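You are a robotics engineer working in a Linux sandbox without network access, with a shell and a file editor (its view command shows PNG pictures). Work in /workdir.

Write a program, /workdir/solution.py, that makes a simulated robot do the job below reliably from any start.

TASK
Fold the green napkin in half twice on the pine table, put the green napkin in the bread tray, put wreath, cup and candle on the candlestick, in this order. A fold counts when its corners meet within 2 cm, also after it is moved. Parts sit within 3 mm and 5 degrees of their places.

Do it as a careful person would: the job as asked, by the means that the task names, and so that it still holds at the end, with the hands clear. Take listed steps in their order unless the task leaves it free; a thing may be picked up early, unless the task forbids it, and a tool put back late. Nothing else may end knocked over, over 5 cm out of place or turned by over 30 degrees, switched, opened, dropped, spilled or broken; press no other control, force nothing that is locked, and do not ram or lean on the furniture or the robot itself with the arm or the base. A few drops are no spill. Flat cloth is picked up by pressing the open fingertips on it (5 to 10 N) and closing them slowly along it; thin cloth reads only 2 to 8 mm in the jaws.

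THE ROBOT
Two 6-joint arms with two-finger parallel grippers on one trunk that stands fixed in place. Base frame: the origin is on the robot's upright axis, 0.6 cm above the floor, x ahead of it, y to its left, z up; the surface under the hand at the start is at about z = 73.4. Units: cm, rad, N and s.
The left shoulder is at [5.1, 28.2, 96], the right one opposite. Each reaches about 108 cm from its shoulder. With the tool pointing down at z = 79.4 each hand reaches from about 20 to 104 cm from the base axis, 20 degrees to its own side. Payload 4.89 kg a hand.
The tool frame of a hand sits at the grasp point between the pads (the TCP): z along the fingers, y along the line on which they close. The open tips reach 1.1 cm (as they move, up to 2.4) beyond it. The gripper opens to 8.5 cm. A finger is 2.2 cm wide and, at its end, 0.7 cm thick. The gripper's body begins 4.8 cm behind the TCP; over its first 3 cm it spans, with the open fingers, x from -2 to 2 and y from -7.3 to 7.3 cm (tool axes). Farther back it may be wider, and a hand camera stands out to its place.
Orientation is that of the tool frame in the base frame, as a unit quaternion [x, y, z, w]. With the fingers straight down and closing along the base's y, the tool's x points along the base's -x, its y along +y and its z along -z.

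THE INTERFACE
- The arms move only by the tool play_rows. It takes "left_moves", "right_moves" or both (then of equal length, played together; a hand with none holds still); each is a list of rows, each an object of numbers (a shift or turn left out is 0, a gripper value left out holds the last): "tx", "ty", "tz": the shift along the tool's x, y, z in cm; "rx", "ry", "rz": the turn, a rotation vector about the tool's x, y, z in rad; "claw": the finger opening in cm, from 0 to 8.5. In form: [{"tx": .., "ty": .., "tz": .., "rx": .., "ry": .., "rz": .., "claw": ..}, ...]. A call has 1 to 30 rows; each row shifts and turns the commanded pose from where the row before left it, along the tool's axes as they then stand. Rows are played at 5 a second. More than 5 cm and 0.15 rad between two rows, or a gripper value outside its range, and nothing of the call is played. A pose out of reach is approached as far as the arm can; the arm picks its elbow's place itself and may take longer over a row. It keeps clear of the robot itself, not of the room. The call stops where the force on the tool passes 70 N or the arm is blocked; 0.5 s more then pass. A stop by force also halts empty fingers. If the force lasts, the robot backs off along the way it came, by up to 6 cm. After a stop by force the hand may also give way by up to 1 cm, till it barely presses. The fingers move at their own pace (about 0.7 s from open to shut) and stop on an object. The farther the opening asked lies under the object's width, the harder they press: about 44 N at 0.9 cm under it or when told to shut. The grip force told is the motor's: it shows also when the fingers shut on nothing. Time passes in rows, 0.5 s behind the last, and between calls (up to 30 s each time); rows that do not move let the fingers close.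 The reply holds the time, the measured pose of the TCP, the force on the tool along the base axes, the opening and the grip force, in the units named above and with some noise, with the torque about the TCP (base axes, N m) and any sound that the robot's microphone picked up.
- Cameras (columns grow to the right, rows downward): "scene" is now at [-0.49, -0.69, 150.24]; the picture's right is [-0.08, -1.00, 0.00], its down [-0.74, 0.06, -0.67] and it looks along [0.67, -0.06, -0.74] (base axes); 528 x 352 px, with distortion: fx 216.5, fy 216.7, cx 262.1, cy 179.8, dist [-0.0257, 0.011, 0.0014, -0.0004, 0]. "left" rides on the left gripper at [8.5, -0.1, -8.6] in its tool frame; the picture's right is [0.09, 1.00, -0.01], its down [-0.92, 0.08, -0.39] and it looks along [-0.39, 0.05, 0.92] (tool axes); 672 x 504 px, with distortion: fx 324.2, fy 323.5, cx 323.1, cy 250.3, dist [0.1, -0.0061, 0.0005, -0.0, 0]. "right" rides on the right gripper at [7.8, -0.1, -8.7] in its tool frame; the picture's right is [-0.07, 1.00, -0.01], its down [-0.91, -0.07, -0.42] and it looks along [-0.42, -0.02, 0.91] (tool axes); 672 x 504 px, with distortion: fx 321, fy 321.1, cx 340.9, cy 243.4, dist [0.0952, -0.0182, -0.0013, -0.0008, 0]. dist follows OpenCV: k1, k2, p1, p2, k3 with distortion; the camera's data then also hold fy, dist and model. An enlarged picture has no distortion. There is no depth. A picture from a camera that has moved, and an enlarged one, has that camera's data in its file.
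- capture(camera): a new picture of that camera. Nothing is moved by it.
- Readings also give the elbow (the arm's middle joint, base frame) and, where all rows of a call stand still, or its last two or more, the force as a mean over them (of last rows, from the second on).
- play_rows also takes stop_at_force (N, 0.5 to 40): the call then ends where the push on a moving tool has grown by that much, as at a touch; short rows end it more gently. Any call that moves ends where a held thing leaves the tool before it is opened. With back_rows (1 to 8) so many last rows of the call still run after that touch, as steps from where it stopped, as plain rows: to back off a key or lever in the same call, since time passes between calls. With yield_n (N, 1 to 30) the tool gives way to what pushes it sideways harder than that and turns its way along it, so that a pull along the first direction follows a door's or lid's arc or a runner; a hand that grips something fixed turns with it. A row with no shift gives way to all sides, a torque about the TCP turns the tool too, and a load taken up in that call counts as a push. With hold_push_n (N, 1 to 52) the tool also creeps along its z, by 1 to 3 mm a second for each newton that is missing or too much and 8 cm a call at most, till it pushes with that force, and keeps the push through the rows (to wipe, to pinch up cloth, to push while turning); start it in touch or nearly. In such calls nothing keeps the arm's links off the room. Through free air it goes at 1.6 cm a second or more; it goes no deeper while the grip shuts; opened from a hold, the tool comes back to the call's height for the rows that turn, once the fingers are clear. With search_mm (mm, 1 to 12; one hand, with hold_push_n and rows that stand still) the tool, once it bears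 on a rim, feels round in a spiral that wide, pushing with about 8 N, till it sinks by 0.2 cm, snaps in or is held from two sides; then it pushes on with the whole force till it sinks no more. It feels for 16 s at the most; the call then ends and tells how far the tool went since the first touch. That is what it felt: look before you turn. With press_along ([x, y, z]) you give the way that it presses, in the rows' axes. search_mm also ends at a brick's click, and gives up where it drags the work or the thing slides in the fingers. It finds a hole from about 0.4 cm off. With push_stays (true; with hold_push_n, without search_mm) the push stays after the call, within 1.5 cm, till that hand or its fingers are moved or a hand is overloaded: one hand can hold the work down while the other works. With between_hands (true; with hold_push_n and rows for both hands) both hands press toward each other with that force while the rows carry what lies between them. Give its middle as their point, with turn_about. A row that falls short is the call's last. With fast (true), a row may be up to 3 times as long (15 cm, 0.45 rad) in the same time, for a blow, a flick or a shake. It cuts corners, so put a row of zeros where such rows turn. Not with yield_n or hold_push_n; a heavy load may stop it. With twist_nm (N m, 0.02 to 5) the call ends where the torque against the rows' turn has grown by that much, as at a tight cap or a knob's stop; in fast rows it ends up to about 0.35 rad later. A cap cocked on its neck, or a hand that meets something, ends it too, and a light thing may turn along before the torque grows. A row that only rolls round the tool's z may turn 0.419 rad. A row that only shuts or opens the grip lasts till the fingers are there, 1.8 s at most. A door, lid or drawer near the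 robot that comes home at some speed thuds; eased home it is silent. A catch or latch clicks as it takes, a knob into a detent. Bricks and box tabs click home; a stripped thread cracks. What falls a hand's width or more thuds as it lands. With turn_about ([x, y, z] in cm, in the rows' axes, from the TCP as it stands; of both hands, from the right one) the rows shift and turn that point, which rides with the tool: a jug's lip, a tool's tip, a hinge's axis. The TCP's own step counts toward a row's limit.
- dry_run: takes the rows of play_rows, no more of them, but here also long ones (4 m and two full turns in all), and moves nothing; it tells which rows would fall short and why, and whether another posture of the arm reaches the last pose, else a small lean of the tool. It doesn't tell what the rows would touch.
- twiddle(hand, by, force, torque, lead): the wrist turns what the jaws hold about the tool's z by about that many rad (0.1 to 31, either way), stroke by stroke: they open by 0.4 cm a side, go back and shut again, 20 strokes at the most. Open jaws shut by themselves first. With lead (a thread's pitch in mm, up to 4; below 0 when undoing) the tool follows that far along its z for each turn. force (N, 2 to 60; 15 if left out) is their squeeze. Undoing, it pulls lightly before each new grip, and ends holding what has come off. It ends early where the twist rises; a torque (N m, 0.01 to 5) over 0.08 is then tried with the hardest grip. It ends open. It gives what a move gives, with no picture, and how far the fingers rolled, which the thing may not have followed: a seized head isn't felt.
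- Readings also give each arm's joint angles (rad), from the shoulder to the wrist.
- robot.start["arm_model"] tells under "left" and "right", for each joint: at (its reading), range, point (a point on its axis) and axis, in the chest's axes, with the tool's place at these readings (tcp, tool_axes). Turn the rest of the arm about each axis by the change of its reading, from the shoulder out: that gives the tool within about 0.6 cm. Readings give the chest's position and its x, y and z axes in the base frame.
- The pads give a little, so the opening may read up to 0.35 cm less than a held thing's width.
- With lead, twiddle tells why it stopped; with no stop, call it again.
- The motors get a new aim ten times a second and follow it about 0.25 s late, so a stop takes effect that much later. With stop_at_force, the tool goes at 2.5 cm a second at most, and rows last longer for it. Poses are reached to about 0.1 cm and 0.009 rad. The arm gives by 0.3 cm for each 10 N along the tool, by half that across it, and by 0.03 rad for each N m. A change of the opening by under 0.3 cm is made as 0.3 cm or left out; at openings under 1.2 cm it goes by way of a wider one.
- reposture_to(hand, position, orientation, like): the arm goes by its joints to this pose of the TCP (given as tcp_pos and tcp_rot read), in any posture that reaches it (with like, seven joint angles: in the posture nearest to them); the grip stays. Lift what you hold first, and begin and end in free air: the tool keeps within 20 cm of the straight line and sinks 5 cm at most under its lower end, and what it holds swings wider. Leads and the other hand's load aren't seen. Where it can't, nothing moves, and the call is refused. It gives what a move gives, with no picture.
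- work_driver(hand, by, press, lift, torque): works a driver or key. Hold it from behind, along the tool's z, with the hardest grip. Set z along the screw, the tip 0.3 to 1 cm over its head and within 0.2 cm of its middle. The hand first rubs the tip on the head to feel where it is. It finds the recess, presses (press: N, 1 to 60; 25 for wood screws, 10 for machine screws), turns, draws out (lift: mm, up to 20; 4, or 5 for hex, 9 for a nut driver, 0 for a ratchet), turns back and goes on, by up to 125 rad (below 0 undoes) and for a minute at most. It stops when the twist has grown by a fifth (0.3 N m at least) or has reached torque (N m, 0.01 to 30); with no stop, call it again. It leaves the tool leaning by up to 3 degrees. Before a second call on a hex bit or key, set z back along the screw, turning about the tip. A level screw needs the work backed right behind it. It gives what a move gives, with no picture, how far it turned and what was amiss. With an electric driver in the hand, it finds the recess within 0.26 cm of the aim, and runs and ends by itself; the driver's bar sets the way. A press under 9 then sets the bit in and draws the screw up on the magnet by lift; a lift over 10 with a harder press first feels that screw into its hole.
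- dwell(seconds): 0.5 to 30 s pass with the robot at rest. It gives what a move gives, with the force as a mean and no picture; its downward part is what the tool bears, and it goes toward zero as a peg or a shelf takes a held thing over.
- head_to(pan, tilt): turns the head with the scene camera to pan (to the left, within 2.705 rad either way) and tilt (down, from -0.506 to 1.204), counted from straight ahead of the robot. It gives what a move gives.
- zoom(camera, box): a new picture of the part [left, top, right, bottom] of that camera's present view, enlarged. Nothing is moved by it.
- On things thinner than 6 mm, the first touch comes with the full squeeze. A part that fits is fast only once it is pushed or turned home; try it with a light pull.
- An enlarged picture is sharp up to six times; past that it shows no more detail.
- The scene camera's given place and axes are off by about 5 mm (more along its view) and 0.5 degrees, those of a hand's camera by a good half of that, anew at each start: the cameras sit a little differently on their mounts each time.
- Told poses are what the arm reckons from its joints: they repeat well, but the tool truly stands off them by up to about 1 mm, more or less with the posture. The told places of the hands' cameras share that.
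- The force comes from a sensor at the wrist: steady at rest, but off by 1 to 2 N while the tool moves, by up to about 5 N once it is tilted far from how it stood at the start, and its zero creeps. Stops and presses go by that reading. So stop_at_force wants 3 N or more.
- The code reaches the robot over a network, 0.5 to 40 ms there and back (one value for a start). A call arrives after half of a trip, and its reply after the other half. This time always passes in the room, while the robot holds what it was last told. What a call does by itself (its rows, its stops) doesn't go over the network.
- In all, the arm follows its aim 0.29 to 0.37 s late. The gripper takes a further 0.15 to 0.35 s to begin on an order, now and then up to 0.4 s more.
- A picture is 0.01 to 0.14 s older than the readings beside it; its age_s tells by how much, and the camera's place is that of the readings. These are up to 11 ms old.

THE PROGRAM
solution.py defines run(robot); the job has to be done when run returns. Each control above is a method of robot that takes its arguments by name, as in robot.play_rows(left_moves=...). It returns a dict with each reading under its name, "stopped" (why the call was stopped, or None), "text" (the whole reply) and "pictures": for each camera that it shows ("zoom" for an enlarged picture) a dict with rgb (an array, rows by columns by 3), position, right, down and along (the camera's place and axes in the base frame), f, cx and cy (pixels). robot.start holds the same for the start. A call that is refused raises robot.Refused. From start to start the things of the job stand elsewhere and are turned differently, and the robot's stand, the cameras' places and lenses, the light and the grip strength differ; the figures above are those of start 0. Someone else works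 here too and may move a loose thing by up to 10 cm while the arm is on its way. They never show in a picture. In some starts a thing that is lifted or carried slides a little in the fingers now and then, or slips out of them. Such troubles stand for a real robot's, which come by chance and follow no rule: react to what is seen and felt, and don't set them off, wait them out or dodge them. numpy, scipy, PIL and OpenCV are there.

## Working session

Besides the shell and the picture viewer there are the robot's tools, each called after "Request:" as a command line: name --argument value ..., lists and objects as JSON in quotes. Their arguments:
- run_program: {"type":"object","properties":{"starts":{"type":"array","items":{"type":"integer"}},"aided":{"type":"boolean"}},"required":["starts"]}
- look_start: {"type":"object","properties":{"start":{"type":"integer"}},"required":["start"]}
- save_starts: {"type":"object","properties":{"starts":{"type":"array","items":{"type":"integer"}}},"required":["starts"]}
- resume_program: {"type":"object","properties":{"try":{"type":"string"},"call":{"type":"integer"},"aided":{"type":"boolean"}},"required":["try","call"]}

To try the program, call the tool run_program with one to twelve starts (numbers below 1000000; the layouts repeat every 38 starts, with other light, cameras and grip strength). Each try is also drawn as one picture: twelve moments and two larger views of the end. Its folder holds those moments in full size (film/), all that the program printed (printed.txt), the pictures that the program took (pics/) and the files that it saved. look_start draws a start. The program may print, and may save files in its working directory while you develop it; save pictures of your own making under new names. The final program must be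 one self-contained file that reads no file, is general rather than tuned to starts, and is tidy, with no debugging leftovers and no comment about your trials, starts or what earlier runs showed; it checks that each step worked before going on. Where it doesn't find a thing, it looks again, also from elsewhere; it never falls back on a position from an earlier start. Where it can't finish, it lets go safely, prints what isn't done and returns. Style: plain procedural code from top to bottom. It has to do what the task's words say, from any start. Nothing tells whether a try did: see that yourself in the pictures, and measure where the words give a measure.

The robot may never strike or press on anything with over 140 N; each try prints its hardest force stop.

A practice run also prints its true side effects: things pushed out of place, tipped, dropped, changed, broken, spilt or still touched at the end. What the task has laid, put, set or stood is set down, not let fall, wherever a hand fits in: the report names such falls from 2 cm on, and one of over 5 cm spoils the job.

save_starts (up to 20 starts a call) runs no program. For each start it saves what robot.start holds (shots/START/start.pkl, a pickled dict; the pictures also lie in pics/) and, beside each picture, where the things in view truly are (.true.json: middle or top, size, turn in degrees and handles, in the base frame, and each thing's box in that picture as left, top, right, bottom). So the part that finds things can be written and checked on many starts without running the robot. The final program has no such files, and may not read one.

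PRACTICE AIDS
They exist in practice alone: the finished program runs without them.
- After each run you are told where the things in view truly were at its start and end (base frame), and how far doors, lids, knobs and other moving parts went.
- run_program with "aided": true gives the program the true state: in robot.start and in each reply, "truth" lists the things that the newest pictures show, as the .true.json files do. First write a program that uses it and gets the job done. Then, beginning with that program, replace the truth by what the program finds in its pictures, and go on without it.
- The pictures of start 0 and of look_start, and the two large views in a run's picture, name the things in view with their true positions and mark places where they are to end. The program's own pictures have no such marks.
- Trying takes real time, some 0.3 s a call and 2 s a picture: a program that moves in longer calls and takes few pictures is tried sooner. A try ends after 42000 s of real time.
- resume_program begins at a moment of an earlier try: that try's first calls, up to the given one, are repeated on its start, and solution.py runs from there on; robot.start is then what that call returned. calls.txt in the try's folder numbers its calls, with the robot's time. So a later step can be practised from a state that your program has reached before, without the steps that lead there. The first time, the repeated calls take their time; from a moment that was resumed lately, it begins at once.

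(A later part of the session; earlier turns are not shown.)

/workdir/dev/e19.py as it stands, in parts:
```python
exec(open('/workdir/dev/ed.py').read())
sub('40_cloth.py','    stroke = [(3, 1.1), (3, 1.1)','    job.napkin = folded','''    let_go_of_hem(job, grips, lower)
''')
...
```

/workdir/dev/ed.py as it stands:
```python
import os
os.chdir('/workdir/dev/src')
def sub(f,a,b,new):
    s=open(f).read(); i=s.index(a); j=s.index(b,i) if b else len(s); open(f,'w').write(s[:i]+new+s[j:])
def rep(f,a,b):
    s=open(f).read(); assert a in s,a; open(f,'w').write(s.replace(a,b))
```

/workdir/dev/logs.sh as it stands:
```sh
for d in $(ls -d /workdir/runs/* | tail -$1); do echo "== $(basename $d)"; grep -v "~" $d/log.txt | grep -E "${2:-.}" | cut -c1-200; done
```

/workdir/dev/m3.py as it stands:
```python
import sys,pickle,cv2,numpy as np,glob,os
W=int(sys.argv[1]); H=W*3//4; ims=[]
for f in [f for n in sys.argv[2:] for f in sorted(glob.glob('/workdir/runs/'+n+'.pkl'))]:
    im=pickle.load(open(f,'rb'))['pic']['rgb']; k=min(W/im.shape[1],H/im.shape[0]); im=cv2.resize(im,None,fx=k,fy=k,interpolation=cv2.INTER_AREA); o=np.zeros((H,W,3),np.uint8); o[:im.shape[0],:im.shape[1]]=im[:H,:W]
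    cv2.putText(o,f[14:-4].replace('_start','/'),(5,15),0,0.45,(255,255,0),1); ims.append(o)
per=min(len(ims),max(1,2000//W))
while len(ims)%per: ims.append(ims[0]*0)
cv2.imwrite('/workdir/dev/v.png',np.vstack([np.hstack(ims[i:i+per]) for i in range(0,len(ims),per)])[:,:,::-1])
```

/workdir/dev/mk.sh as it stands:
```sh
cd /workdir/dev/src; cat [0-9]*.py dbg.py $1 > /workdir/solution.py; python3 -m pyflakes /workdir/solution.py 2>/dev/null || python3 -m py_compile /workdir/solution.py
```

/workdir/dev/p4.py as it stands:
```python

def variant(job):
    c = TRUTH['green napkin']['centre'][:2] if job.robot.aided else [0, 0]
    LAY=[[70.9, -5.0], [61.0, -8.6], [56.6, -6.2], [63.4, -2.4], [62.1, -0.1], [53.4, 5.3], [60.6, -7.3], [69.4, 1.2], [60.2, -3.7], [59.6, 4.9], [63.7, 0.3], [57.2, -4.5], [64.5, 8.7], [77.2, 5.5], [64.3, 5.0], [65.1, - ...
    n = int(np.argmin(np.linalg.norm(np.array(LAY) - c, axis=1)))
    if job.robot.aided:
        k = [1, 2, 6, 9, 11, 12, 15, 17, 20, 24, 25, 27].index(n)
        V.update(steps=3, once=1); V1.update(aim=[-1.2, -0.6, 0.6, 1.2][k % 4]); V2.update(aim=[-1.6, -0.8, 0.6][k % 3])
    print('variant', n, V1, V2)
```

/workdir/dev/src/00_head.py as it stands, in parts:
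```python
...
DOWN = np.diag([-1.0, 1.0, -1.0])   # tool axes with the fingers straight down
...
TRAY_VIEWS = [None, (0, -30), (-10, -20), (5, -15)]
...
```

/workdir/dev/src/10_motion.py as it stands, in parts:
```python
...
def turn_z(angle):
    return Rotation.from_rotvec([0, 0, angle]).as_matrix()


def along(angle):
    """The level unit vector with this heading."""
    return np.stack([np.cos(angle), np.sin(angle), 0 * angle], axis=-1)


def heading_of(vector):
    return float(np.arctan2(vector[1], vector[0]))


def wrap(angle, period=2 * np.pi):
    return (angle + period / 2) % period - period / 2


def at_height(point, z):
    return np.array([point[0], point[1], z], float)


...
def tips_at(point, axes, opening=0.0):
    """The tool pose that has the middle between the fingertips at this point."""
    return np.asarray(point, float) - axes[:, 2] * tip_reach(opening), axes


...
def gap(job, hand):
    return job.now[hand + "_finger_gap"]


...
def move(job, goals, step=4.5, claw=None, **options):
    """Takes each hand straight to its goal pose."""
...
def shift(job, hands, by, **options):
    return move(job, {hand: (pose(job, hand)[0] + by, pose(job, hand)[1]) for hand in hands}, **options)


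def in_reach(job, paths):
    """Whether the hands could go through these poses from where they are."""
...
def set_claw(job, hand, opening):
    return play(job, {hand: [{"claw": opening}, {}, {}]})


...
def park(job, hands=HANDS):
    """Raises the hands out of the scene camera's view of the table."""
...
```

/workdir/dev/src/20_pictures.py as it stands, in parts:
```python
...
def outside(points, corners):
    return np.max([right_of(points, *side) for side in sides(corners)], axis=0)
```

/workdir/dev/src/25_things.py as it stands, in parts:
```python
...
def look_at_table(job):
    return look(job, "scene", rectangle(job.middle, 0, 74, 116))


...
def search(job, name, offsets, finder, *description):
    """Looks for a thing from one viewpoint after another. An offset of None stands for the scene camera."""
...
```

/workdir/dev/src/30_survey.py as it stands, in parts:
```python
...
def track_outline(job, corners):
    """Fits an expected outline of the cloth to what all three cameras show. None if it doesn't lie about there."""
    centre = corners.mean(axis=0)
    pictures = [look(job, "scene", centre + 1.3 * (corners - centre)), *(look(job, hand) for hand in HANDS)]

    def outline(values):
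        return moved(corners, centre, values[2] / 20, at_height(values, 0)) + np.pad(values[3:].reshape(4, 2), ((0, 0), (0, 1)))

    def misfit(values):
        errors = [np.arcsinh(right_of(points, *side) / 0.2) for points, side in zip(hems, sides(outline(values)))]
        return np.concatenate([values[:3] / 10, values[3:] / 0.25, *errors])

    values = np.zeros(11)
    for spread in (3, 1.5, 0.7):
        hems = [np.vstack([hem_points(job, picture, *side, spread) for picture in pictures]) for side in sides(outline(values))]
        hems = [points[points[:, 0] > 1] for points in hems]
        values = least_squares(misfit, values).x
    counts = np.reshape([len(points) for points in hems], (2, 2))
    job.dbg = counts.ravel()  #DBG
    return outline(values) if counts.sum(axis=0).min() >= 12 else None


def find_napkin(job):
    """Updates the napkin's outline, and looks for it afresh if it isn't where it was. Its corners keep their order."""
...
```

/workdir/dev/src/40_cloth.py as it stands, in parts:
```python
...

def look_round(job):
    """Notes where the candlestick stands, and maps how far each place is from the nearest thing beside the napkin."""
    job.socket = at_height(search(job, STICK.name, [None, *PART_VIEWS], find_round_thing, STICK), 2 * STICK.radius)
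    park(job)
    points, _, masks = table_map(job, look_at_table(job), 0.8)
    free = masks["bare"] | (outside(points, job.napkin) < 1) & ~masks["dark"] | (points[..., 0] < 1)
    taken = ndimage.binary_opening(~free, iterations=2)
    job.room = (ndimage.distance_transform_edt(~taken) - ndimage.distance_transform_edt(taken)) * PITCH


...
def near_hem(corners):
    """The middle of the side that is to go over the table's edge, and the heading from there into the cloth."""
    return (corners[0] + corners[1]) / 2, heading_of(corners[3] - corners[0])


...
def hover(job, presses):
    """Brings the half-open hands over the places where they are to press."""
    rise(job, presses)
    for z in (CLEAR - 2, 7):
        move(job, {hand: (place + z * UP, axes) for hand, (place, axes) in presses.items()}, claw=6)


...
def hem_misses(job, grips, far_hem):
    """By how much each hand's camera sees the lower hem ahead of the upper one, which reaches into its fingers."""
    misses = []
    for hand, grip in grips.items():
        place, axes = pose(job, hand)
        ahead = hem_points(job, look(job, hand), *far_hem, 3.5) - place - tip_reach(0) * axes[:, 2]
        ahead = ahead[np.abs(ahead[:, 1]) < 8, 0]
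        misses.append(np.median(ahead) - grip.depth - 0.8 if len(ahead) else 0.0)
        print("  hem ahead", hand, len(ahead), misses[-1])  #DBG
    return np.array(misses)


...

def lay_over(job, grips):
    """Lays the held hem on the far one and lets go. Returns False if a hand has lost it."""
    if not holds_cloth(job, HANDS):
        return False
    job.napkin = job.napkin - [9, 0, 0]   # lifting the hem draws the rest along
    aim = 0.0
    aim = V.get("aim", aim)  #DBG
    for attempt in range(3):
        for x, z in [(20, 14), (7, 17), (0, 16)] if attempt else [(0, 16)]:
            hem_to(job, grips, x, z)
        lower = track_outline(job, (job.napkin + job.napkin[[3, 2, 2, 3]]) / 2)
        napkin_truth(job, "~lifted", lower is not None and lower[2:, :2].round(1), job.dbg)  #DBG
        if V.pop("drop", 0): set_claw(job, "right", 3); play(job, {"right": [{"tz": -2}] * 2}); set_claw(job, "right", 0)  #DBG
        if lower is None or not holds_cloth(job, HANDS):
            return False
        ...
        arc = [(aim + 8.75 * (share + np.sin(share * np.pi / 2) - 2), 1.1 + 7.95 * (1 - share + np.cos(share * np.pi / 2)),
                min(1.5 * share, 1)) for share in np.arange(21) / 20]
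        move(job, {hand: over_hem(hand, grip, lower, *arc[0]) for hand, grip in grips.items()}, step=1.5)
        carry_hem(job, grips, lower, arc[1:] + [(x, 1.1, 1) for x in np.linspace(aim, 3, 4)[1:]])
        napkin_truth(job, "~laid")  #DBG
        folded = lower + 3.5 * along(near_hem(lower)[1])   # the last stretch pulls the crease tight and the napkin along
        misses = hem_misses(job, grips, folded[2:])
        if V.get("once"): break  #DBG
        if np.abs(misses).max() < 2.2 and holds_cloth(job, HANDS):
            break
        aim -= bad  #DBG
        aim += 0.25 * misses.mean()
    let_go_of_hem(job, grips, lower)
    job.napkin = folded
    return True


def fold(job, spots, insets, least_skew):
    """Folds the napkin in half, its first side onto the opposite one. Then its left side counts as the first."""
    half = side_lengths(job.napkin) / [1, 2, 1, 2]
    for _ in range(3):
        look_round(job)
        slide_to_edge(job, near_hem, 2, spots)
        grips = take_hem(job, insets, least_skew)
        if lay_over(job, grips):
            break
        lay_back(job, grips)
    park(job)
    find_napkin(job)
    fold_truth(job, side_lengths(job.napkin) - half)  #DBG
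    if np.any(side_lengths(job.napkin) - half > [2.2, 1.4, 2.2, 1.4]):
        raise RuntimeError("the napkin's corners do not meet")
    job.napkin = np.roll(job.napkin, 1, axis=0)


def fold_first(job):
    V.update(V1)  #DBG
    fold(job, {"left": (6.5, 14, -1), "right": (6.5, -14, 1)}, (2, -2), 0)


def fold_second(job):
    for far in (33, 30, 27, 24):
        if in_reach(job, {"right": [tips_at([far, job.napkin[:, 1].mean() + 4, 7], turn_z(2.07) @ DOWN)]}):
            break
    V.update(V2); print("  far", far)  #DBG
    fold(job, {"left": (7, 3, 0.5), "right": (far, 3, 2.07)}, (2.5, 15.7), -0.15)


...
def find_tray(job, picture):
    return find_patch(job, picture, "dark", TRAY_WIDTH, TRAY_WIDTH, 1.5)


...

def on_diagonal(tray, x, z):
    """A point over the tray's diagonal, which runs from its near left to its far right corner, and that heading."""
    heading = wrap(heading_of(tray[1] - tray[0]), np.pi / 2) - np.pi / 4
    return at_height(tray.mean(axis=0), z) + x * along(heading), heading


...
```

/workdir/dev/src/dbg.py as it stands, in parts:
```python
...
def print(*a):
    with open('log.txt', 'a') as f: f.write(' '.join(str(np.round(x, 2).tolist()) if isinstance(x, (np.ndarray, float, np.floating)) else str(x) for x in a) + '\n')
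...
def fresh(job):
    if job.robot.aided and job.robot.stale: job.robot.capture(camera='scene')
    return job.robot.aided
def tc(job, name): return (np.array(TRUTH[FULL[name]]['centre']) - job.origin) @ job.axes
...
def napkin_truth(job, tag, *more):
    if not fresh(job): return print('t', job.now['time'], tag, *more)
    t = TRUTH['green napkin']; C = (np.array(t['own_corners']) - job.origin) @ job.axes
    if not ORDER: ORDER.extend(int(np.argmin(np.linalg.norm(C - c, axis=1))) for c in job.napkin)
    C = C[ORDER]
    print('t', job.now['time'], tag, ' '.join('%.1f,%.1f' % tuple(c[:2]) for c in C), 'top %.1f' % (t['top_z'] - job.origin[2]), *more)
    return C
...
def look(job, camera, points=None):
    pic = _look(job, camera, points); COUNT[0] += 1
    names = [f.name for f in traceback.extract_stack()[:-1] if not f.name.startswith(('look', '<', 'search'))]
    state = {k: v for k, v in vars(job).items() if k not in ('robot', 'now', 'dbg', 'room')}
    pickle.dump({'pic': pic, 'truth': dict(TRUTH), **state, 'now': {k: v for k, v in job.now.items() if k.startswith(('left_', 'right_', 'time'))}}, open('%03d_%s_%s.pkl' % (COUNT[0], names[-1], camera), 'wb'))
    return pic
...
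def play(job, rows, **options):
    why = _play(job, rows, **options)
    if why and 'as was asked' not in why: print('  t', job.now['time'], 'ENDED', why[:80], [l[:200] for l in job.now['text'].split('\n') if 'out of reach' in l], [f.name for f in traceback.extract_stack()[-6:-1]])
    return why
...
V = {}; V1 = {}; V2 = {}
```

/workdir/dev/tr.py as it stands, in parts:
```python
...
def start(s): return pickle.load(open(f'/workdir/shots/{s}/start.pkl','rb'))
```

```bash
cd /workdir/dev && cat > e20.py <<'E'
exec(open('/workdir/dev/ed.py').read())
rep('40_cloth.py','''def look_round(job):''','''def free_napkin(job):
    """If the tray touches the napkin, it may pinch it. Then holds the cloth down and eases the tray off."""
    tray = search(job, "tray", TRAY_VIEWS, find_tray)
    hem = np.linspace(*job.napkin[1:3], 81)
    print("  tray gap", outside(hem, tray).min())  #DBG
    if outside(hem, tray).min() > 0.3:
        return
    nearest = outside(hem, tray).argmin()
    across = near_hem(job.napkin)[1] + np.pi / 2
    hold = tips_at(at_height(hem[np.clip(nearest, 9, 71)], 0.3) + 2.6 * along(across), turn_z(across) @ DOWN, 6)
    opposite = at_height(2 * tray.mean(axis=0) - hem[nearest], 1.2)
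    away = heading_of(opposite - hem[nearest])
    push = [tips_at(opposite + x * along(away), turn_z(away + np.pi / 2) @ DOWN) for x in (-5.5, 0.3)]
    if not in_reach(job, {"left": [hold], "right": push}):
        return
    hover(job, {"left": hold, "right": push[0]})
    set_claw(job, "right", 0)
    move(job, {"left": hold, "right": push[0]}, step=1.2)
    play(job, {"left": [{}] * 4}, hold_push_n=12, push_stays=True)
    move(job, {"right": push[1]}, step=0.3, stop_at_force=20)
    print("  push", job.now["left_wrist_force"], job.now["right_wrist_force"])  #DBG
    shift(job, ["right"], -along(away))
    park(job)
    find_napkin(job)
    napkin_truth(job, "freed", outside(hem, find_tray(job, look_at_table(job))).min(), tc(job, "tray") - tray.mean(axis=0) if fresh(job) else "")  #DBG


def look_round(job):''')
rep('40_cloth.py','- grip.depth - 0.8 if len','- grip.depth if len')
rep('40_cloth.py','''def lay_over(job, grips):
    """Lays the held hem on the far one and lets go. Returns False if a hand has lost it."""''','''def lay_over(job, grips, aim):
    """Lays the held hem on the far one, landing it a given way past it, and lets go. False if a hand has lost it."""''')
rep('40_cloth.py','''    aim = 0.0
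''','')
rep('40_cloth.py','np.abs(misses).max() < 2.2 and','abs(misses.mean() - 0.2) < 1.4 and np.ptp(misses) < 2.5 and')
rep('40_cloth.py','aim += 0.25 * misses.mean()','aim += 0.45 * misses.mean()')
rep('40_cloth.py','def fold(job, spots, insets, least_skew):','def fold(job, spots, insets, least_skew, aim):')
rep('40_cloth.py','if lay_over(job, grips):','if lay_over(job, grips, aim):')
rep('40_cloth.py','''    fold(job, {"left": (6.5, 14, -1), "right": (6.5, -14, 1)}, (2, -2), 0)''','''    free_napkin(job)
    fold(job, {"left": (6.5, 14, -1), "right": (6.5, -14, 1)}, insets=(2, -2), least_skew=0, aim=0.5)''')
rep('40_cloth.py','(2.5, 15.7), -0.15)','insets=(2.5, 15.7), least_skew=-0.15, aim=-0.2)')
E
python3 e20.py; python3 - <<'E'
s=open('/workdir/dev/p4.py').read(); i=s.index("        k = ["); j=s.index("    print(")
s=s[:i]+'''        V.update(steps=2 if n in (11, 14) else 7)
'''+s[j:]
open('/workdir/dev/p4.py','w').write(s)
E
sh mk.sh ../p4.py
```

```text
(no output)
```

Request:
run_program --starts '[11,14]' --aided true

```text
start 11: the program ran to its end; ended at 36 s after 34 calls; force stops 0; side effects: none; picture: runs/031_start11/film.png
truly, at the start (base frame, cm): green napkin middle [57.2, -4.5, 73.6], its own corners [[37.5, 15.8, 73.6], [36.9, -24.2, 73.6], [76.7, -24.8, 74.1], [77.5, 15.2, 73.6]], 100% lying open; pine table top [68.6, -53.3, 73.6], turned -177.0 degrees; bread tray top [65.1, -40.2, 74.2], turned -77.0 degrees; brass candlestick middle [70.5, 27.7, 78.4], turned 99.0 degrees; leaf wreath middle [47.0, 27.6, 74.4], turned -167.0 degrees; drip cup middle [60.9, 24.7, 74.4], turned -110.0 degrees; red candle middle [35.4, 27.8, 75.0], turned -164.0 degrees; bread tray middle [65.1, -40.2, 74.9], turned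 -77.0 degrees; candle rest middle [35.3, 28.1, 74.1], turned -74.0 degrees; door lever middle [99.9, 60.2, 101.7], turned to -0.0 degrees (shut 0.0, open 40.0)
truly, at the end (base frame, cm): green napkin middle [57.2, -4.5, 73.6], its own corners [[37.5, 15.8, 73.6], [36.9, -24.2, 73.6], [76.7, -24.8, 74.1], [77.5, 15.2, 73.6]], 100% lying open; pine table top [68.6, -53.3, 73.6], turned -177.0 degrees; bread tray top [65.1, -40.2, 74.2], turned -77.0 degrees; brass candlestick middle [70.5, 27.7, 78.4], turned 99.0 degrees; leaf wreath middle [47.0, 27.6, 74.4], turned -167.0 degrees; drip cup middle [60.9, 24.7, 74.4], turned -110.0 degrees; red candle middle [35.4, 27.8, 75.0], turned -164.0 degrees
truly, parts that move: door lever turns from 0 (shut) to 40 (open) degrees: -0 at the start, -0 to -0 on the way, -0 at the end

start 14: the program ran to its end; ended at 38 s after 34 calls; force stops 0; side effects: none; picture: runs/031_start14/film.png
truly, at the start (base frame, cm): green napkin middle [64.3, 5.0, 73.3], its own corners [[43.7, 24.3, 73.3], [45.0, -15.6, 73.3], [84.9, -14.4, 73.3], [83.6, 25.6, 73.3]], 100% lying open; pine table top [74.3, -44.5, 73.3], turned 179.0 degrees; bread tray top [69.8, -31.5, 73.8], turned -99.0 degrees; brass candlestick middle [89.1, 32.9, 77.9], turned -72.0 degrees; leaf wreath middle [59.5, 36.1, 74.0], turned -85.0 degrees; drip cup middle [74.2, 30.2, 74.0], turned -152.0 degrees; red candle middle [47.0, 39.5, 74.6], turned 87.0 degrees; candle rest middle [47.0, 39.8, 73.8], turned -93.0 degrees; bread tray middle [69.8, -31.5, 74.4], turned -99.0 degrees
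truly, at the end (base frame, cm): green napkin middle [64.3, 5.0, 73.3], its own corners [[43.7, 24.3, 73.3], [45.0, -15.6, 73.3], [84.9, -14.4, 73.3], [83.6, 25.6, 73.3]], 100% lying open; pine table top [74.3, -44.5, 73.3], turned 179.0 degrees; bread tray top [69.8, -31.5, 73.8], turned -99.0 degrees; brass candlestick middle [89.1, 32.9, 77.9], turned -72.0 degrees; leaf wreath middle [59.5, 36.1, 74.0], turned -85.0 degrees; drip cup middle [74.2, 30.2, 74.0], turned -152.0 degrees; red candle middle [47.0, 39.5, 74.6], turned 87.0 degrees
```

```bash
cd /workdir/dev && tail -22 /workdir/runs/031_start11/log.txt | cut -c1-250
```

```text
  tray gap -1.13
Stopped because give rows for one hand, or as many for the one as for the other. Not done: the first fold.
Traceback (most recent call last):
  File "solution.py", line 1316, in run
    steps[0][1](job)
    ~~~~~~~~~~~^^^^^
  File "solution.py", line 868, in fold_first
    free_napkin(job)
    ~~~~~~~~~~~^^^^^
  File "solution.py", line 599, in free_napkin
    if not in_reach(job, {"left": [hold], "right": push}):
           ~~~~~~~~^^^^^^^^^^^^^^^^^^^^^^^^^^^^^^^^^^^^^^
  File "solution.py", line 171, in in_reach
    return "fall short" not in job.robot.dry_run(**moves)["text"]
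                               ~~~~~~~~~~~~~~~~~^^^^^^^^^
Refused: give rows for one hand, or as many for the one as for the other
```

```bash
cd /workdir/dev && sed -i 's/{"left": \[hold\], "right": push}/{"left": [hold, hold], "right": push}/' src/40_cloth.py && sh mk.sh ../p4.py
```

```text
(no output)
```

Request:
run_program --starts '[11,14]' --aided true

```text
start 11: the program ran to its end; ended at 193 s after 197 calls; force stops 0; side effects: none; picture: runs/032_start11/film.png
truly, at the start (base frame, cm): green napkin middle [57.2, -4.5, 73.6], its own corners [[37.5, 15.8, 73.6], [36.9, -24.2, 73.6], [76.7, -24.8, 74.1], [77.5, 15.2, 73.6]], 100% lying open; pine table top [68.6, -53.3, 73.6], turned -177.0 degrees; bread tray top [65.1, -40.2, 74.2], turned -77.0 degrees; brass candlestick middle [70.5, 27.7, 78.4], turned 99.0 degrees; leaf wreath middle [47.0, 27.6, 74.4], turned -167.0 degrees; drip cup middle [60.9, 24.7, 74.4], turned -110.0 degrees; red candle middle [35.4, 27.8, 75.0], turned -164.0 degrees; bread tray middle [65.1, -40.2, 74.9], turned -77.0 degrees; candle rest middle [35.3, 28.1, 74.1], turned -74.0 degrees; door lever middle [99.9, 60.2, 101.7], turned to -0.0 degrees (shut 0.0, open 40.0)
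truly, at the end (base frame, cm): green napkin middle [50.1, -3.0, 73.8], its own corners [[60.1, 16.0, 73.6], [59.1, -21.0, 74.8], [57.2, -21.9, 73.9], [58.0, 16.3, 73.6]], 49% lying open; pine table top [68.6, -53.3, 73.6], turned -177.0 degrees; bread tray top [62.8, -41.2, 74.2], turned -70.0 degrees; brass candlestick middle [70.5, 27.7, 78.4], turned 99.0 degrees; leaf wreath middle [47.0, 27.6, 74.4], turned -167.0 degrees; drip cup middle [60.9, 24.7, 74.4], turned -110.0 degrees; red candle middle [35.4, 27.8, 75.0], turned -164.0 degrees
truly, parts that move: door lever turns from 0 (shut) to 40 (open) degrees: -0 at the start, -0 to -0 on the way, -0 at the end

start 14: the program ran to its end; ended at 130 s after 131 calls; force stops 0; side effects: none; picture: runs/032_start14/film.png
truly, at the start (base frame, cm): green napkin middle [64.3, 5.0, 73.3], its own corners [[43.7, 24.3, 73.3], [45.0, -15.6, 73.3], [84.9, -14.4, 73.3], [83.6, 25.6, 73.3]], 100% lying open; pine table top [74.3, -44.5, 73.3], turned 179.0 degrees; bread tray top [69.8, -31.5, 73.8], turned -99.0 degrees; brass candlestick middle [89.1, 32.9, 77.9], turned -72.0 degrees; leaf wreath middle [59.5, 36.1, 74.0], turned -85.0 degrees; drip cup middle [74.2, 30.2, 74.0], turned -152.0 degrees; red candle middle [47.0, 39.5, 74.6], turned 87.0 degrees; candle rest middle [47.0, 39.8, 73.8], turned -93.0 degrees; bread tray middle [69.8, -31.5, 74.4], turned -99.0 degrees
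truly, at the end (base frame, cm): green napkin middle [62.0, 4.1, 73.4], its own corners [[72.2, 23.5, 73.3], [71.3, -15.5, 73.3], [70.8, -15.7, 73.3], [69.9, 24.2, 73.3]], 51% lying open; pine table top [74.3, -44.5, 73.3], turned 179.0 degrees; bread tray top [72.3, -34.2, 73.8], turned -99.0 degrees; brass candlestick middle [89.1, 32.9, 77.9], turned -72.0 degrees; leaf wreath middle [59.5, 36.1, 74.0], turned -85.0 degrees; drip cup middle [74.2, 30.2, 74.0], turned -152.0 degrees; red candle middle [47.0, 39.5, 74.6], turned 87.0 degrees
```

```bash
cd /workdir/dev && sh logs.sh 2
```

```text
== 032_start11
variant 11 {} {}
  survey True [-0.02, 0.01, 0.0] -0.26
calib 762 0.04 [39.99, 39.96, 39.86, 39.98] [[0.93, 1.03], [0.87, 0.87], [1.04, 1.03]]
  tray gap -1.15
  t 41.7 ENDED out of reach ['left hand out of reach, approached as far as the arm can: row 23 (row 23: joint 3 at its end (1 is at the shoulder); short by 1.9 cm and 0.087 rad)'] ['fold_first', 'free
  push [-2.3, -2.0, 12.5] [1.5, 2.1, 1.2]
  t 57.3 ENDED stopped in row 3 (left hand): the held thing left the tool; the commanded pose i ['left hand out of reach, approached as far as the arm can: row 2 (row 2: joint 3 at its end (1 is at th
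t 61.1 freed 9.0,13.3 5.2,-26.6 42.0,-29.7 48.8,9.1 top 0.7 -0.03 [-0.34, 0.03, -0.14]
  plan 0.1 -9.16 [0.0, 2.33] [0.0, 2.5] 3.21
  plan 0.04 -0.15 [0.0, 0.0] [0.0, 0.0] 0.0
t 80.2 at edge -1.4,12.3 -0.3,-26.7 35.6,-26.7 38.5,11.3 top 0.8 2
  grip left 10.54 2.06 0.1 -0.7
  grip right -23.77 2.22 0.3 -0.7
t 102.9 drawn back -1.3,12.1 -0.4,-26.6 35.5,-26.6 38.2,11.5 top 1.0 [[-2.0, 12.7], [-2.7, -24.6], [36.3, -24.1], [38.3, 11.6]] [0, 77, 85, 88]
  plan 0.03 6.72 [0.0, 0.0] [0.0, 0.0] 0.0
t 117.7 drawn back 4.5,11.6 6.2,-26.9 42.1,-26.2 43.9,12.0 top 0.9 [[4.5, 12.3], [4.4, -24.7], [42.8, -23.8], [44.0, 12.1]] [68, 75, 107, 101]
  plan -0.01 -6.68 [0.0, 1.5] [0.0, 2.0] 1.44
t 128.6 at edge -1.3,13.8 -0.5,-24.8 35.4,-24.8 37.9,13.2 top 1.3 1
  grip left 12.2 1.65 0.2 -0.7
  grip right -21.51 2.11 0.2 -0.7
  hem ahead left 1 -2.04
  hem ahead right 1 -3.0
  hem ahead left 2 -2.2
  hem ahead right 1 -2.95
  hem ahead left 2 -2.21
  hem ahead right 1 -2.9
t 183.0 FOLD 30.5,12.6,0.1 27.4,-24.3,1.3 25.4,-25.1,0.4 28.4,13.0,0.1 | pairs 2.1 2.3 max 38.21 top 2.3
  pat [[29.7, 12.3, 0.5], [27.8, -22.8, 0.5]] [1, -2]
t 192.7 FOLD 30.5,12.6,0.1 27.4,-24.3,1.3 25.4,-25.1,0.4 28.4,13.0,0.1 | pairs 2.1 2.3 max 38.21 top 2.3 [-3.76, 1.38, -1.55, 0.38]
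== 032_start14
variant 14 {} {}
  survey True [0.01, -0.03, 0.0] -0.6
calib 789 0.06 [40.05, 40.03, 40.08, 40.09] [[0.91, 1.09], [0.95, 1.02], [0.97, 0.96]]
  tray gap -0.48
  push [0.4, 0.4, 12.5] [-0.5, 0.1, 0.3]
  t 56.8 ENDED stopped in row 3 (left hand): the held thing left the tool; the commanded pose i [] ['free_napkin', 'park', 'rise', 'move', 'follow']
t 59.9 freed 2.5,23.4 7.6,-16.2 44.9,-13.5 42.4,26.5 top 1.3 1.86 [-0.21, 0.29, -0.3]
  plan -0.09 -6.52 [0.0, 0.0] [0.0, 0.0] 0.32
  plan 0.01 -0.13 [0.0, 0.0] [0.0, 0.0] 0.0
  plan 0.01 -0.04 [0.0, 0.0] [0.0, 0.0] 0.0
  plan 0.0 -0.03 [0.0, 0.0] [0.0, 0.0] 0.0
  plan 0.0 -0.04 [0.0, 0.0] [0.0, 0.0] 0.0
t 94.2 at edge -2.4,24.9 -0.7,-15.0 36.9,-15.2 37.5,24.8 top 1.2 5
  grip left 23.05 2.88 0.1 -0.7
  grip right -12.54 1.45 0.0 -0.7
  hem ahead left 1 -2.07
  hem ahead right 1 -0.18
t 119.7 FOLD 31.7,24.8,0.6 31.5,-14.2,0.1 31.1,-14.4,0.1 29.5,25.5,0.1 | pairs 2.4 0.4 max 39.91 top 1.3
  pat [[30.0, 24.0, 0.4], [31.0, -14.2, 0.5]] [-2, 1]
t 129.7 FOLD 31.8,24.8,0.1 31.6,-14.2,0.1 31.1,-14.4,0.1 29.5,25.5,0.1 | pairs 2.4 0.5 max 39.91 top 1.3 [1.22, -0.49, -0.36, 0.2]
```

```bash
cd /workdir/dev && ls /workdir/runs/032_start11 | sed -n '18,26p' | tr '\n' ' '; python3 m3.py 660 '032_start1*/019_track*' '032_start1*/021_track*' '032_start1*/031*'; grep -n "" /workdir/runs/032_start11/calls.txt | sed -n '33,50p' | cut -c1-160
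```

```text
018_free_napkin_scene.pkl 019_track_outline_scene.pkl 020_track_outline_left.pkl 021_track_outline_right.pkl 022_free_napkin_scene.pkl 023_fold_scene.pkl 024_fold_scene.pkl 025_track_outline_scene.pkl 026_track_outline_left.pkl 33:33 36.1 s zoom
34:34 36.2 s dry_run
35:35 41.7 s play_rows
36:36 42.9 s play_rows
37:37 45.0 s play_rows
38:38 47.8 s play_rows
39:39 50.1 s play_rows
40:40 55.4 s play_rows
41:41 56.3 s play_rows
42:42 57.3 s play_rows
43:43 61.1 s play_rows
44:44 61.1 s capture
45:45 61.1 s zoom
46:46 61.1 s capture
47:47 61.1 s capture
48:48 61.3 s capture
49:49 61.3 s zoom
50:50 61.4 s capture
```

View /workdir/dev/v.png

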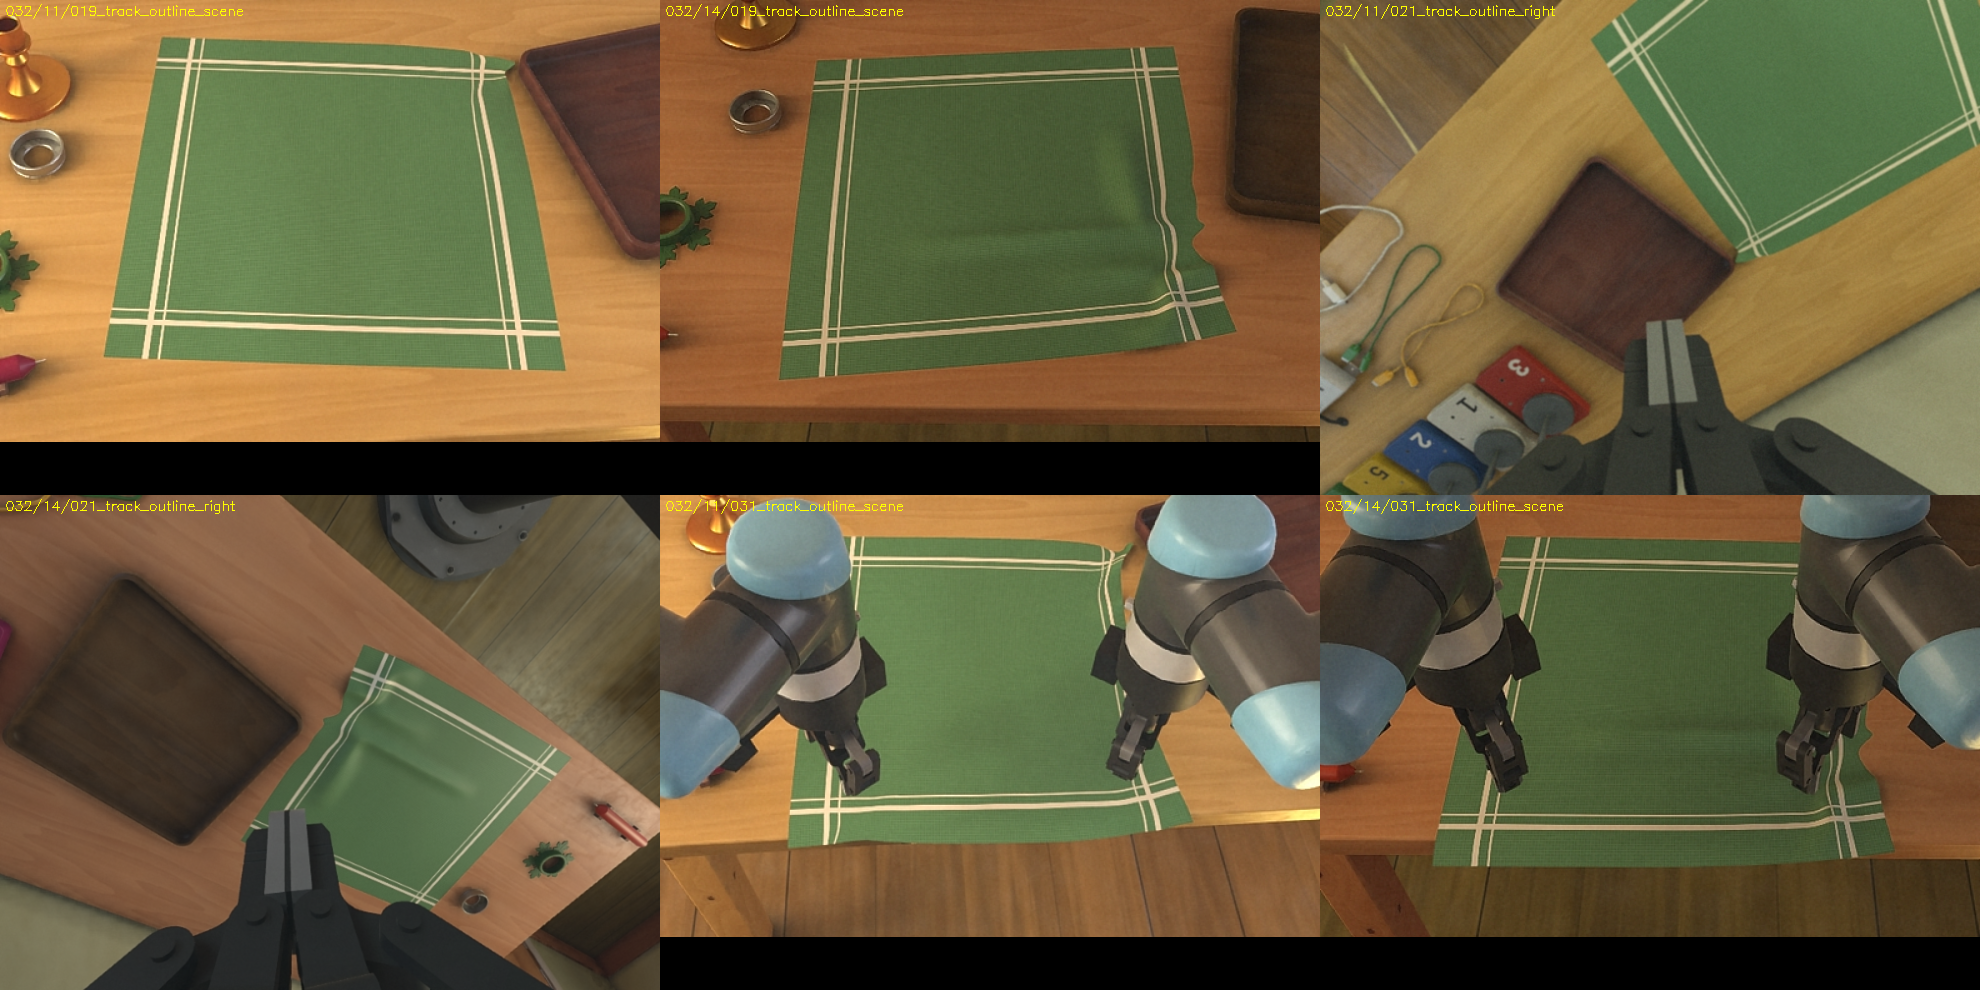

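```bash
cd /workdir/dev && cat > e21.py <<'E'
exec(open('/workdir/dev/ed.py').read())
sub('40_cloth.py','    nearest = outside(hem, tray).argmin()','    park(job)','''    nearest, heading = hem[np.clip(outside(hem, tray).argmin(), 3, 77)], near_hem(job.napkin)[1]
    hold = tips_at(at_height(nearest, 0.3) + turn_z(heading) @ [0, 5.5, 0], turn_z(heading) @ DOWN, 6)
    axes = turn_z(tray_heading(tray))
    x, y, _ = (nearest - tray.mean(axis=0)) @ axes
    half = np.max((tray - tray.mean(axis=0)) @ axes[:, 1])
    rim = tips_at(at_height(tray.mean(axis=0), 1.1) + axes @ [np.clip(x, 5 - half, half - 5), 1 - half, 0], axes @ DOWN)
    if not in_reach(job, {"left": [hold], "right": [rim]}):
        return
    hover(job, {"left": hold, "right": rim})
    move(job, {"left": hold, "right": rim}, step=1.2)
    play(job, {"left": [{}] * 4}, hold_push_n=V["pin"], push_stays=True)
    set_claw(job, "right", 0)
    print("  rim", gap(job, "right"))  #DBG
    for k in range(8):
        shift(job, ["right"], turn_z(heading) @ [0, -0.5, 0], step=0.3, stop_at_force=20)
        napkin_truth(job, "  pull", job.now["left_wrist_force"], job.now["right_wrist_force"])  #DBG
        if k % 2: look(job, "left")
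    set_claw(job, "right", 4)
''')
rep('40_cloth.py','''def on_diagonal(''','''def tray_heading(tray):
    return wrap(heading_of(tray[1] - tray[0]), np.pi / 2)


def on_diagonal(''')
rep('40_cloth.py','heading = wrap(heading_of(tray[1] - tray[0]), np.pi / 2) - np.pi / 4','heading = tray_heading(tray) - np.pi / 4')
rep('40_cloth.py','''    free_napkin(job)
''','''    free_napkin(job)
    if V.get("free"): return  #DBG
''')
E
python3 e21.py; python3 - <<'E'
import sys; sys.path.insert(0,'/workdir/dev'); import tr
F={round(float(tr.start(s)['pictures']['scene']['f']),1):s for s in (11,14,900003,900006)}; print(F)
s=open('/workdir/dev/p4.py').read(); i=s.index("        V.update(steps"); j=s.index("    print(")
s=s[:i]+'''        s = %r.get(round(float(job.now['pictures']['scene']['f']), 1), 0)
        V.update(steps=2, free=1, pin=30 if s > 100 else 10)
'''%F+s[j:]
open('/workdir/dev/p4.py','w').write(s)
E
sh mk.sh ../p4.py
```

```text
{240.3: 11, 216.7: 14, 242.5: 900003, 287.1: 900006}
```

Request:
run_program --starts '[11,14,900003,900006]' --aided true

```text
start 11: the program ran to its end; ended at 64 s after 68 calls; force stops 0; side effects: none; picture: runs/033_start11/film.png
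truly, at the start (base frame, cm): green napkin middle [57.2, -4.5, 73.6], its own corners [[37.5, 15.8, 73.6], [36.9, -24.2, 73.6], [76.7, -24.8, 74.1], [77.5, 15.2, 73.6]], 100% lying open; pine table top [68.6, -53.3, 73.6], turned -177.0 degrees; bread tray top [65.1, -40.2, 74.2], turned -77.0 degrees; brass candlestick middle [70.5, 27.7, 78.4], turned 99.0 degrees; leaf wreath middle [47.0, 27.6, 74.4], turned -167.0 degrees; drip cup middle [60.9, 24.7, 74.4], turned -110.0 degrees; red candle middle [35.4, 27.8, 75.0], turned -164.0 degrees; bread tray middle [65.1, -40.2, 74.9], turned -77.0 degrees; candle rest middle [35.3, 28.1, 74.1], turned -74.0 degrees; door lever middle [99.9, 60.2, 101.7], turned to -0.0 degrees (shut 0.0, open 40.0)
truly, at the end (base frame, cm): green napkin middle [57.9, -5.3, 73.6], its own corners [[37.7, 14.5, 73.6], [38.3, -25.5, 73.6], [75.9, -25.3, 74.4], [77.7, 14.8, 73.6]], 100% lying open; pine table top [68.6, -53.3, 73.6], turned -177.0 degrees; bread tray top [65.2, -44.1, 74.2], turned -78.0 degrees; brass candlestick middle [70.5, 27.7, 78.4], turned 99.0 degrees; leaf wreath middle [47.0, 27.6, 74.4], turned -167.0 degrees; drip cup middle [60.9, 24.7, 74.4], turned -110.0 degrees; red candle middle [35.4, 27.8, 75.0], turned -164.0 degrees
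truly, parts that move: door lever turns from 0 (shut) to 40 (open) degrees: -0 at the start, -0 to -0 on the way, -0 at the end

start 14: the program ran to its end; ended at 67 s after 68 calls; force stops 0; side effects: none; picture: runs/033_start14/film.png
truly, at the start (base frame, cm): green napkin middle [64.3, 5.0, 73.3], its own corners [[43.7, 24.3, 73.3], [45.0, -15.6, 73.3], [84.9, -14.4, 73.3], [83.6, 25.6, 73.3]], 100% lying open; pine table top [74.3, -44.5, 73.3], turned 179.0 degrees; bread tray top [69.8, -31.5, 73.8], turned -99.0 degrees; brass candlestick middle [89.1, 32.9, 77.9], turned -72.0 degrees; leaf wreath middle [59.5, 36.1, 74.0], turned -85.0 degrees; drip cup middle [74.2, 30.2, 74.0], turned -152.0 degrees; red candle middle [47.0, 39.5, 74.6], turned 87.0 degrees; candle rest middle [47.0, 39.8, 73.8], turned -93.0 degrees; bread tray middle [69.8, -31.5, 74.4], turned -99.0 degrees
truly, at the end (base frame, cm): green napkin middle [63.8, 3.4, 73.4], its own corners [[44.4, 23.7, 73.3], [45.7, -16.3, 73.3], [82.0, -17.6, 73.3], [84.3, 22.3, 73.3]], 99% lying open; pine table top [74.3, -44.5, 73.3], turned 179.0 degrees; bread tray top [69.9, -35.3, 73.8], turned -98.0 degrees; brass candlestick middle [89.1, 32.9, 77.9], turned -72.0 degrees; leaf wreath middle [59.5, 36.1, 74.0], turned -85.0 degrees; drip cup middle [74.2, 30.2, 74.0], turned -152.0 degrees; red candle middle [47.0, 39.5, 74.6], turned 87.0 degrees

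start 900003: the program ran to its end; ended at 66 s after 68 calls; force stops 0; side effects: none; picture: runs/033_start900003/film.png
truly, at the start (base frame, cm): green napkin middle [57.2, -4.5, 73.6], its own corners [[37.5, 15.8, 73.6], [36.9, -24.2, 73.6], [76.7, -24.8, 74.1], [77.5, 15.2, 73.6]], 100% lying open; pine table top [68.6, -53.3, 73.6], turned -177.0 degrees; bread tray top [65.1, -40.2, 74.2], turned -77.0 degrees; brass candlestick middle [70.5, 27.7, 78.4], turned 99.0 degrees; leaf wreath middle [47.0, 27.6, 74.4], turned -167.0 degrees; drip cup middle [60.9, 24.7, 74.4], turned -110.0 degrees; red candle middle [35.4, 27.8, 75.0], turned -164.0 degrees; bread tray middle [65.1, -40.2, 74.9], turned -77.0 degrees
truly, at the end (base frame, cm): green napkin middle [57.8, -5.1, 73.6], its own corners [[37.7, 14.9, 73.6], [37.9, -25.1, 73.6], [76.2, -25.4, 73.6], [77.8, 14.9, 73.6]], 100% lying open; pine table top [68.6, -53.3, 73.6], turned -177.0 degrees; bread tray top [65.2, -44.3, 74.2], turned -77.0 degrees; brass candlestick middle [70.5, 27.7, 78.4], turned 99.0 degrees; leaf wreath middle [47.0, 27.6, 74.4], turned -167.0 degrees; drip cup middle [60.9, 24.7, 74.4], turned -110.0 degrees; red candle middle [35.4, 27.8, 75.0], turned -164.0 degrees

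start 900006: the program crashed; ended at 63 s after 68 calls; force stops 0; side effects: none; picture: runs/033_start900006/film.png
truly, at the start (base frame, cm): green napkin middle [64.3, 5.0, 73.3], its own corners [[43.7, 24.3, 73.3], [45.0, -15.6, 73.3], [84.9, -14.4, 73.3], [83.6, 25.6, 73.3]], 100% lying open; pine table top [74.3, -44.5, 73.3], turned 179.0 degrees; bread tray top [69.8, -31.5, 73.8], turned -99.0 degrees; brass candlestick middle [89.1, 32.9, 77.9], turned -72.0 degrees; leaf wreath middle [59.5, 36.1, 74.0], turned -85.0 degrees; drip cup middle [74.2, 30.2, 74.0], turned -152.0 degrees; red candle middle [47.0, 39.5, 74.6], turned 87.0 degrees; candle rest middle [47.0, 39.8, 73.8], turned -93.0 degrees; bread tray middle [69.8, -31.5, 74.4], turned -99.0 degrees
truly, at the end (base frame, cm): green napkin middle [63.9, 2.8, 73.4], its own corners [[43.6, 22.0, 73.3], [47.0, -17.0, 73.3], [83.1, -17.3, 73.3], [83.6, 22.7, 73.3]], 98% lying open; pine table top [74.3, -44.5, 73.3], turned 179.0 degrees; bread tray top [69.8, -35.4, 73.8], turned -98.0 degrees; brass candlestick middle [89.1, 32.9, 77.9], turned -72.0 degrees; leaf wreath middle [59.5, 36.1, 74.0], turned -85.0 degrees; drip cup middle [74.2, 30.2, 74.0], turned -152.0 degrees; red candle middle [47.0, 39.5, 74.6], turned 87.0 degrees
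Traceback (most recent call last):
  File "solution.py", line 1324, in run
    steps[0][1](job)
    ~~~~~~~~~~~^^^^^
  File "solution.py", line 871, in fold_first
    free_napkin(job)
    ~~~~~~~~~~~^^^^^
  File "solution.py", line 613, in free_napkin
    napkin_truth(job, "freed", outside(hem, find_tray(job, look_at_table(job))).min(), tc(job, "tray") - tray.mean(axis=0) if fresh(job) else "")  #DBG
                               ~~~~~~~^^^^^^^^^^^^^^^^^^^^^^^^^^^^^^^^^^^^^^^^^
  File "solution.py", line 301, in outside
    return np.max([right_of(points, *side) for side in sides(corners)], axis=0)
                                                       ~~~~~^^^^^^^^^
  File "solution.py", line 292, in sides
    return list(zip(corners, np.roll(corners, -1, axis=0)))
                             ~~~~~~~^^^^^^^^^^^^^^^^^^^^^
numpy.exceptions.AxisError: axis 0 is out of bounds for array of dimension 0
```

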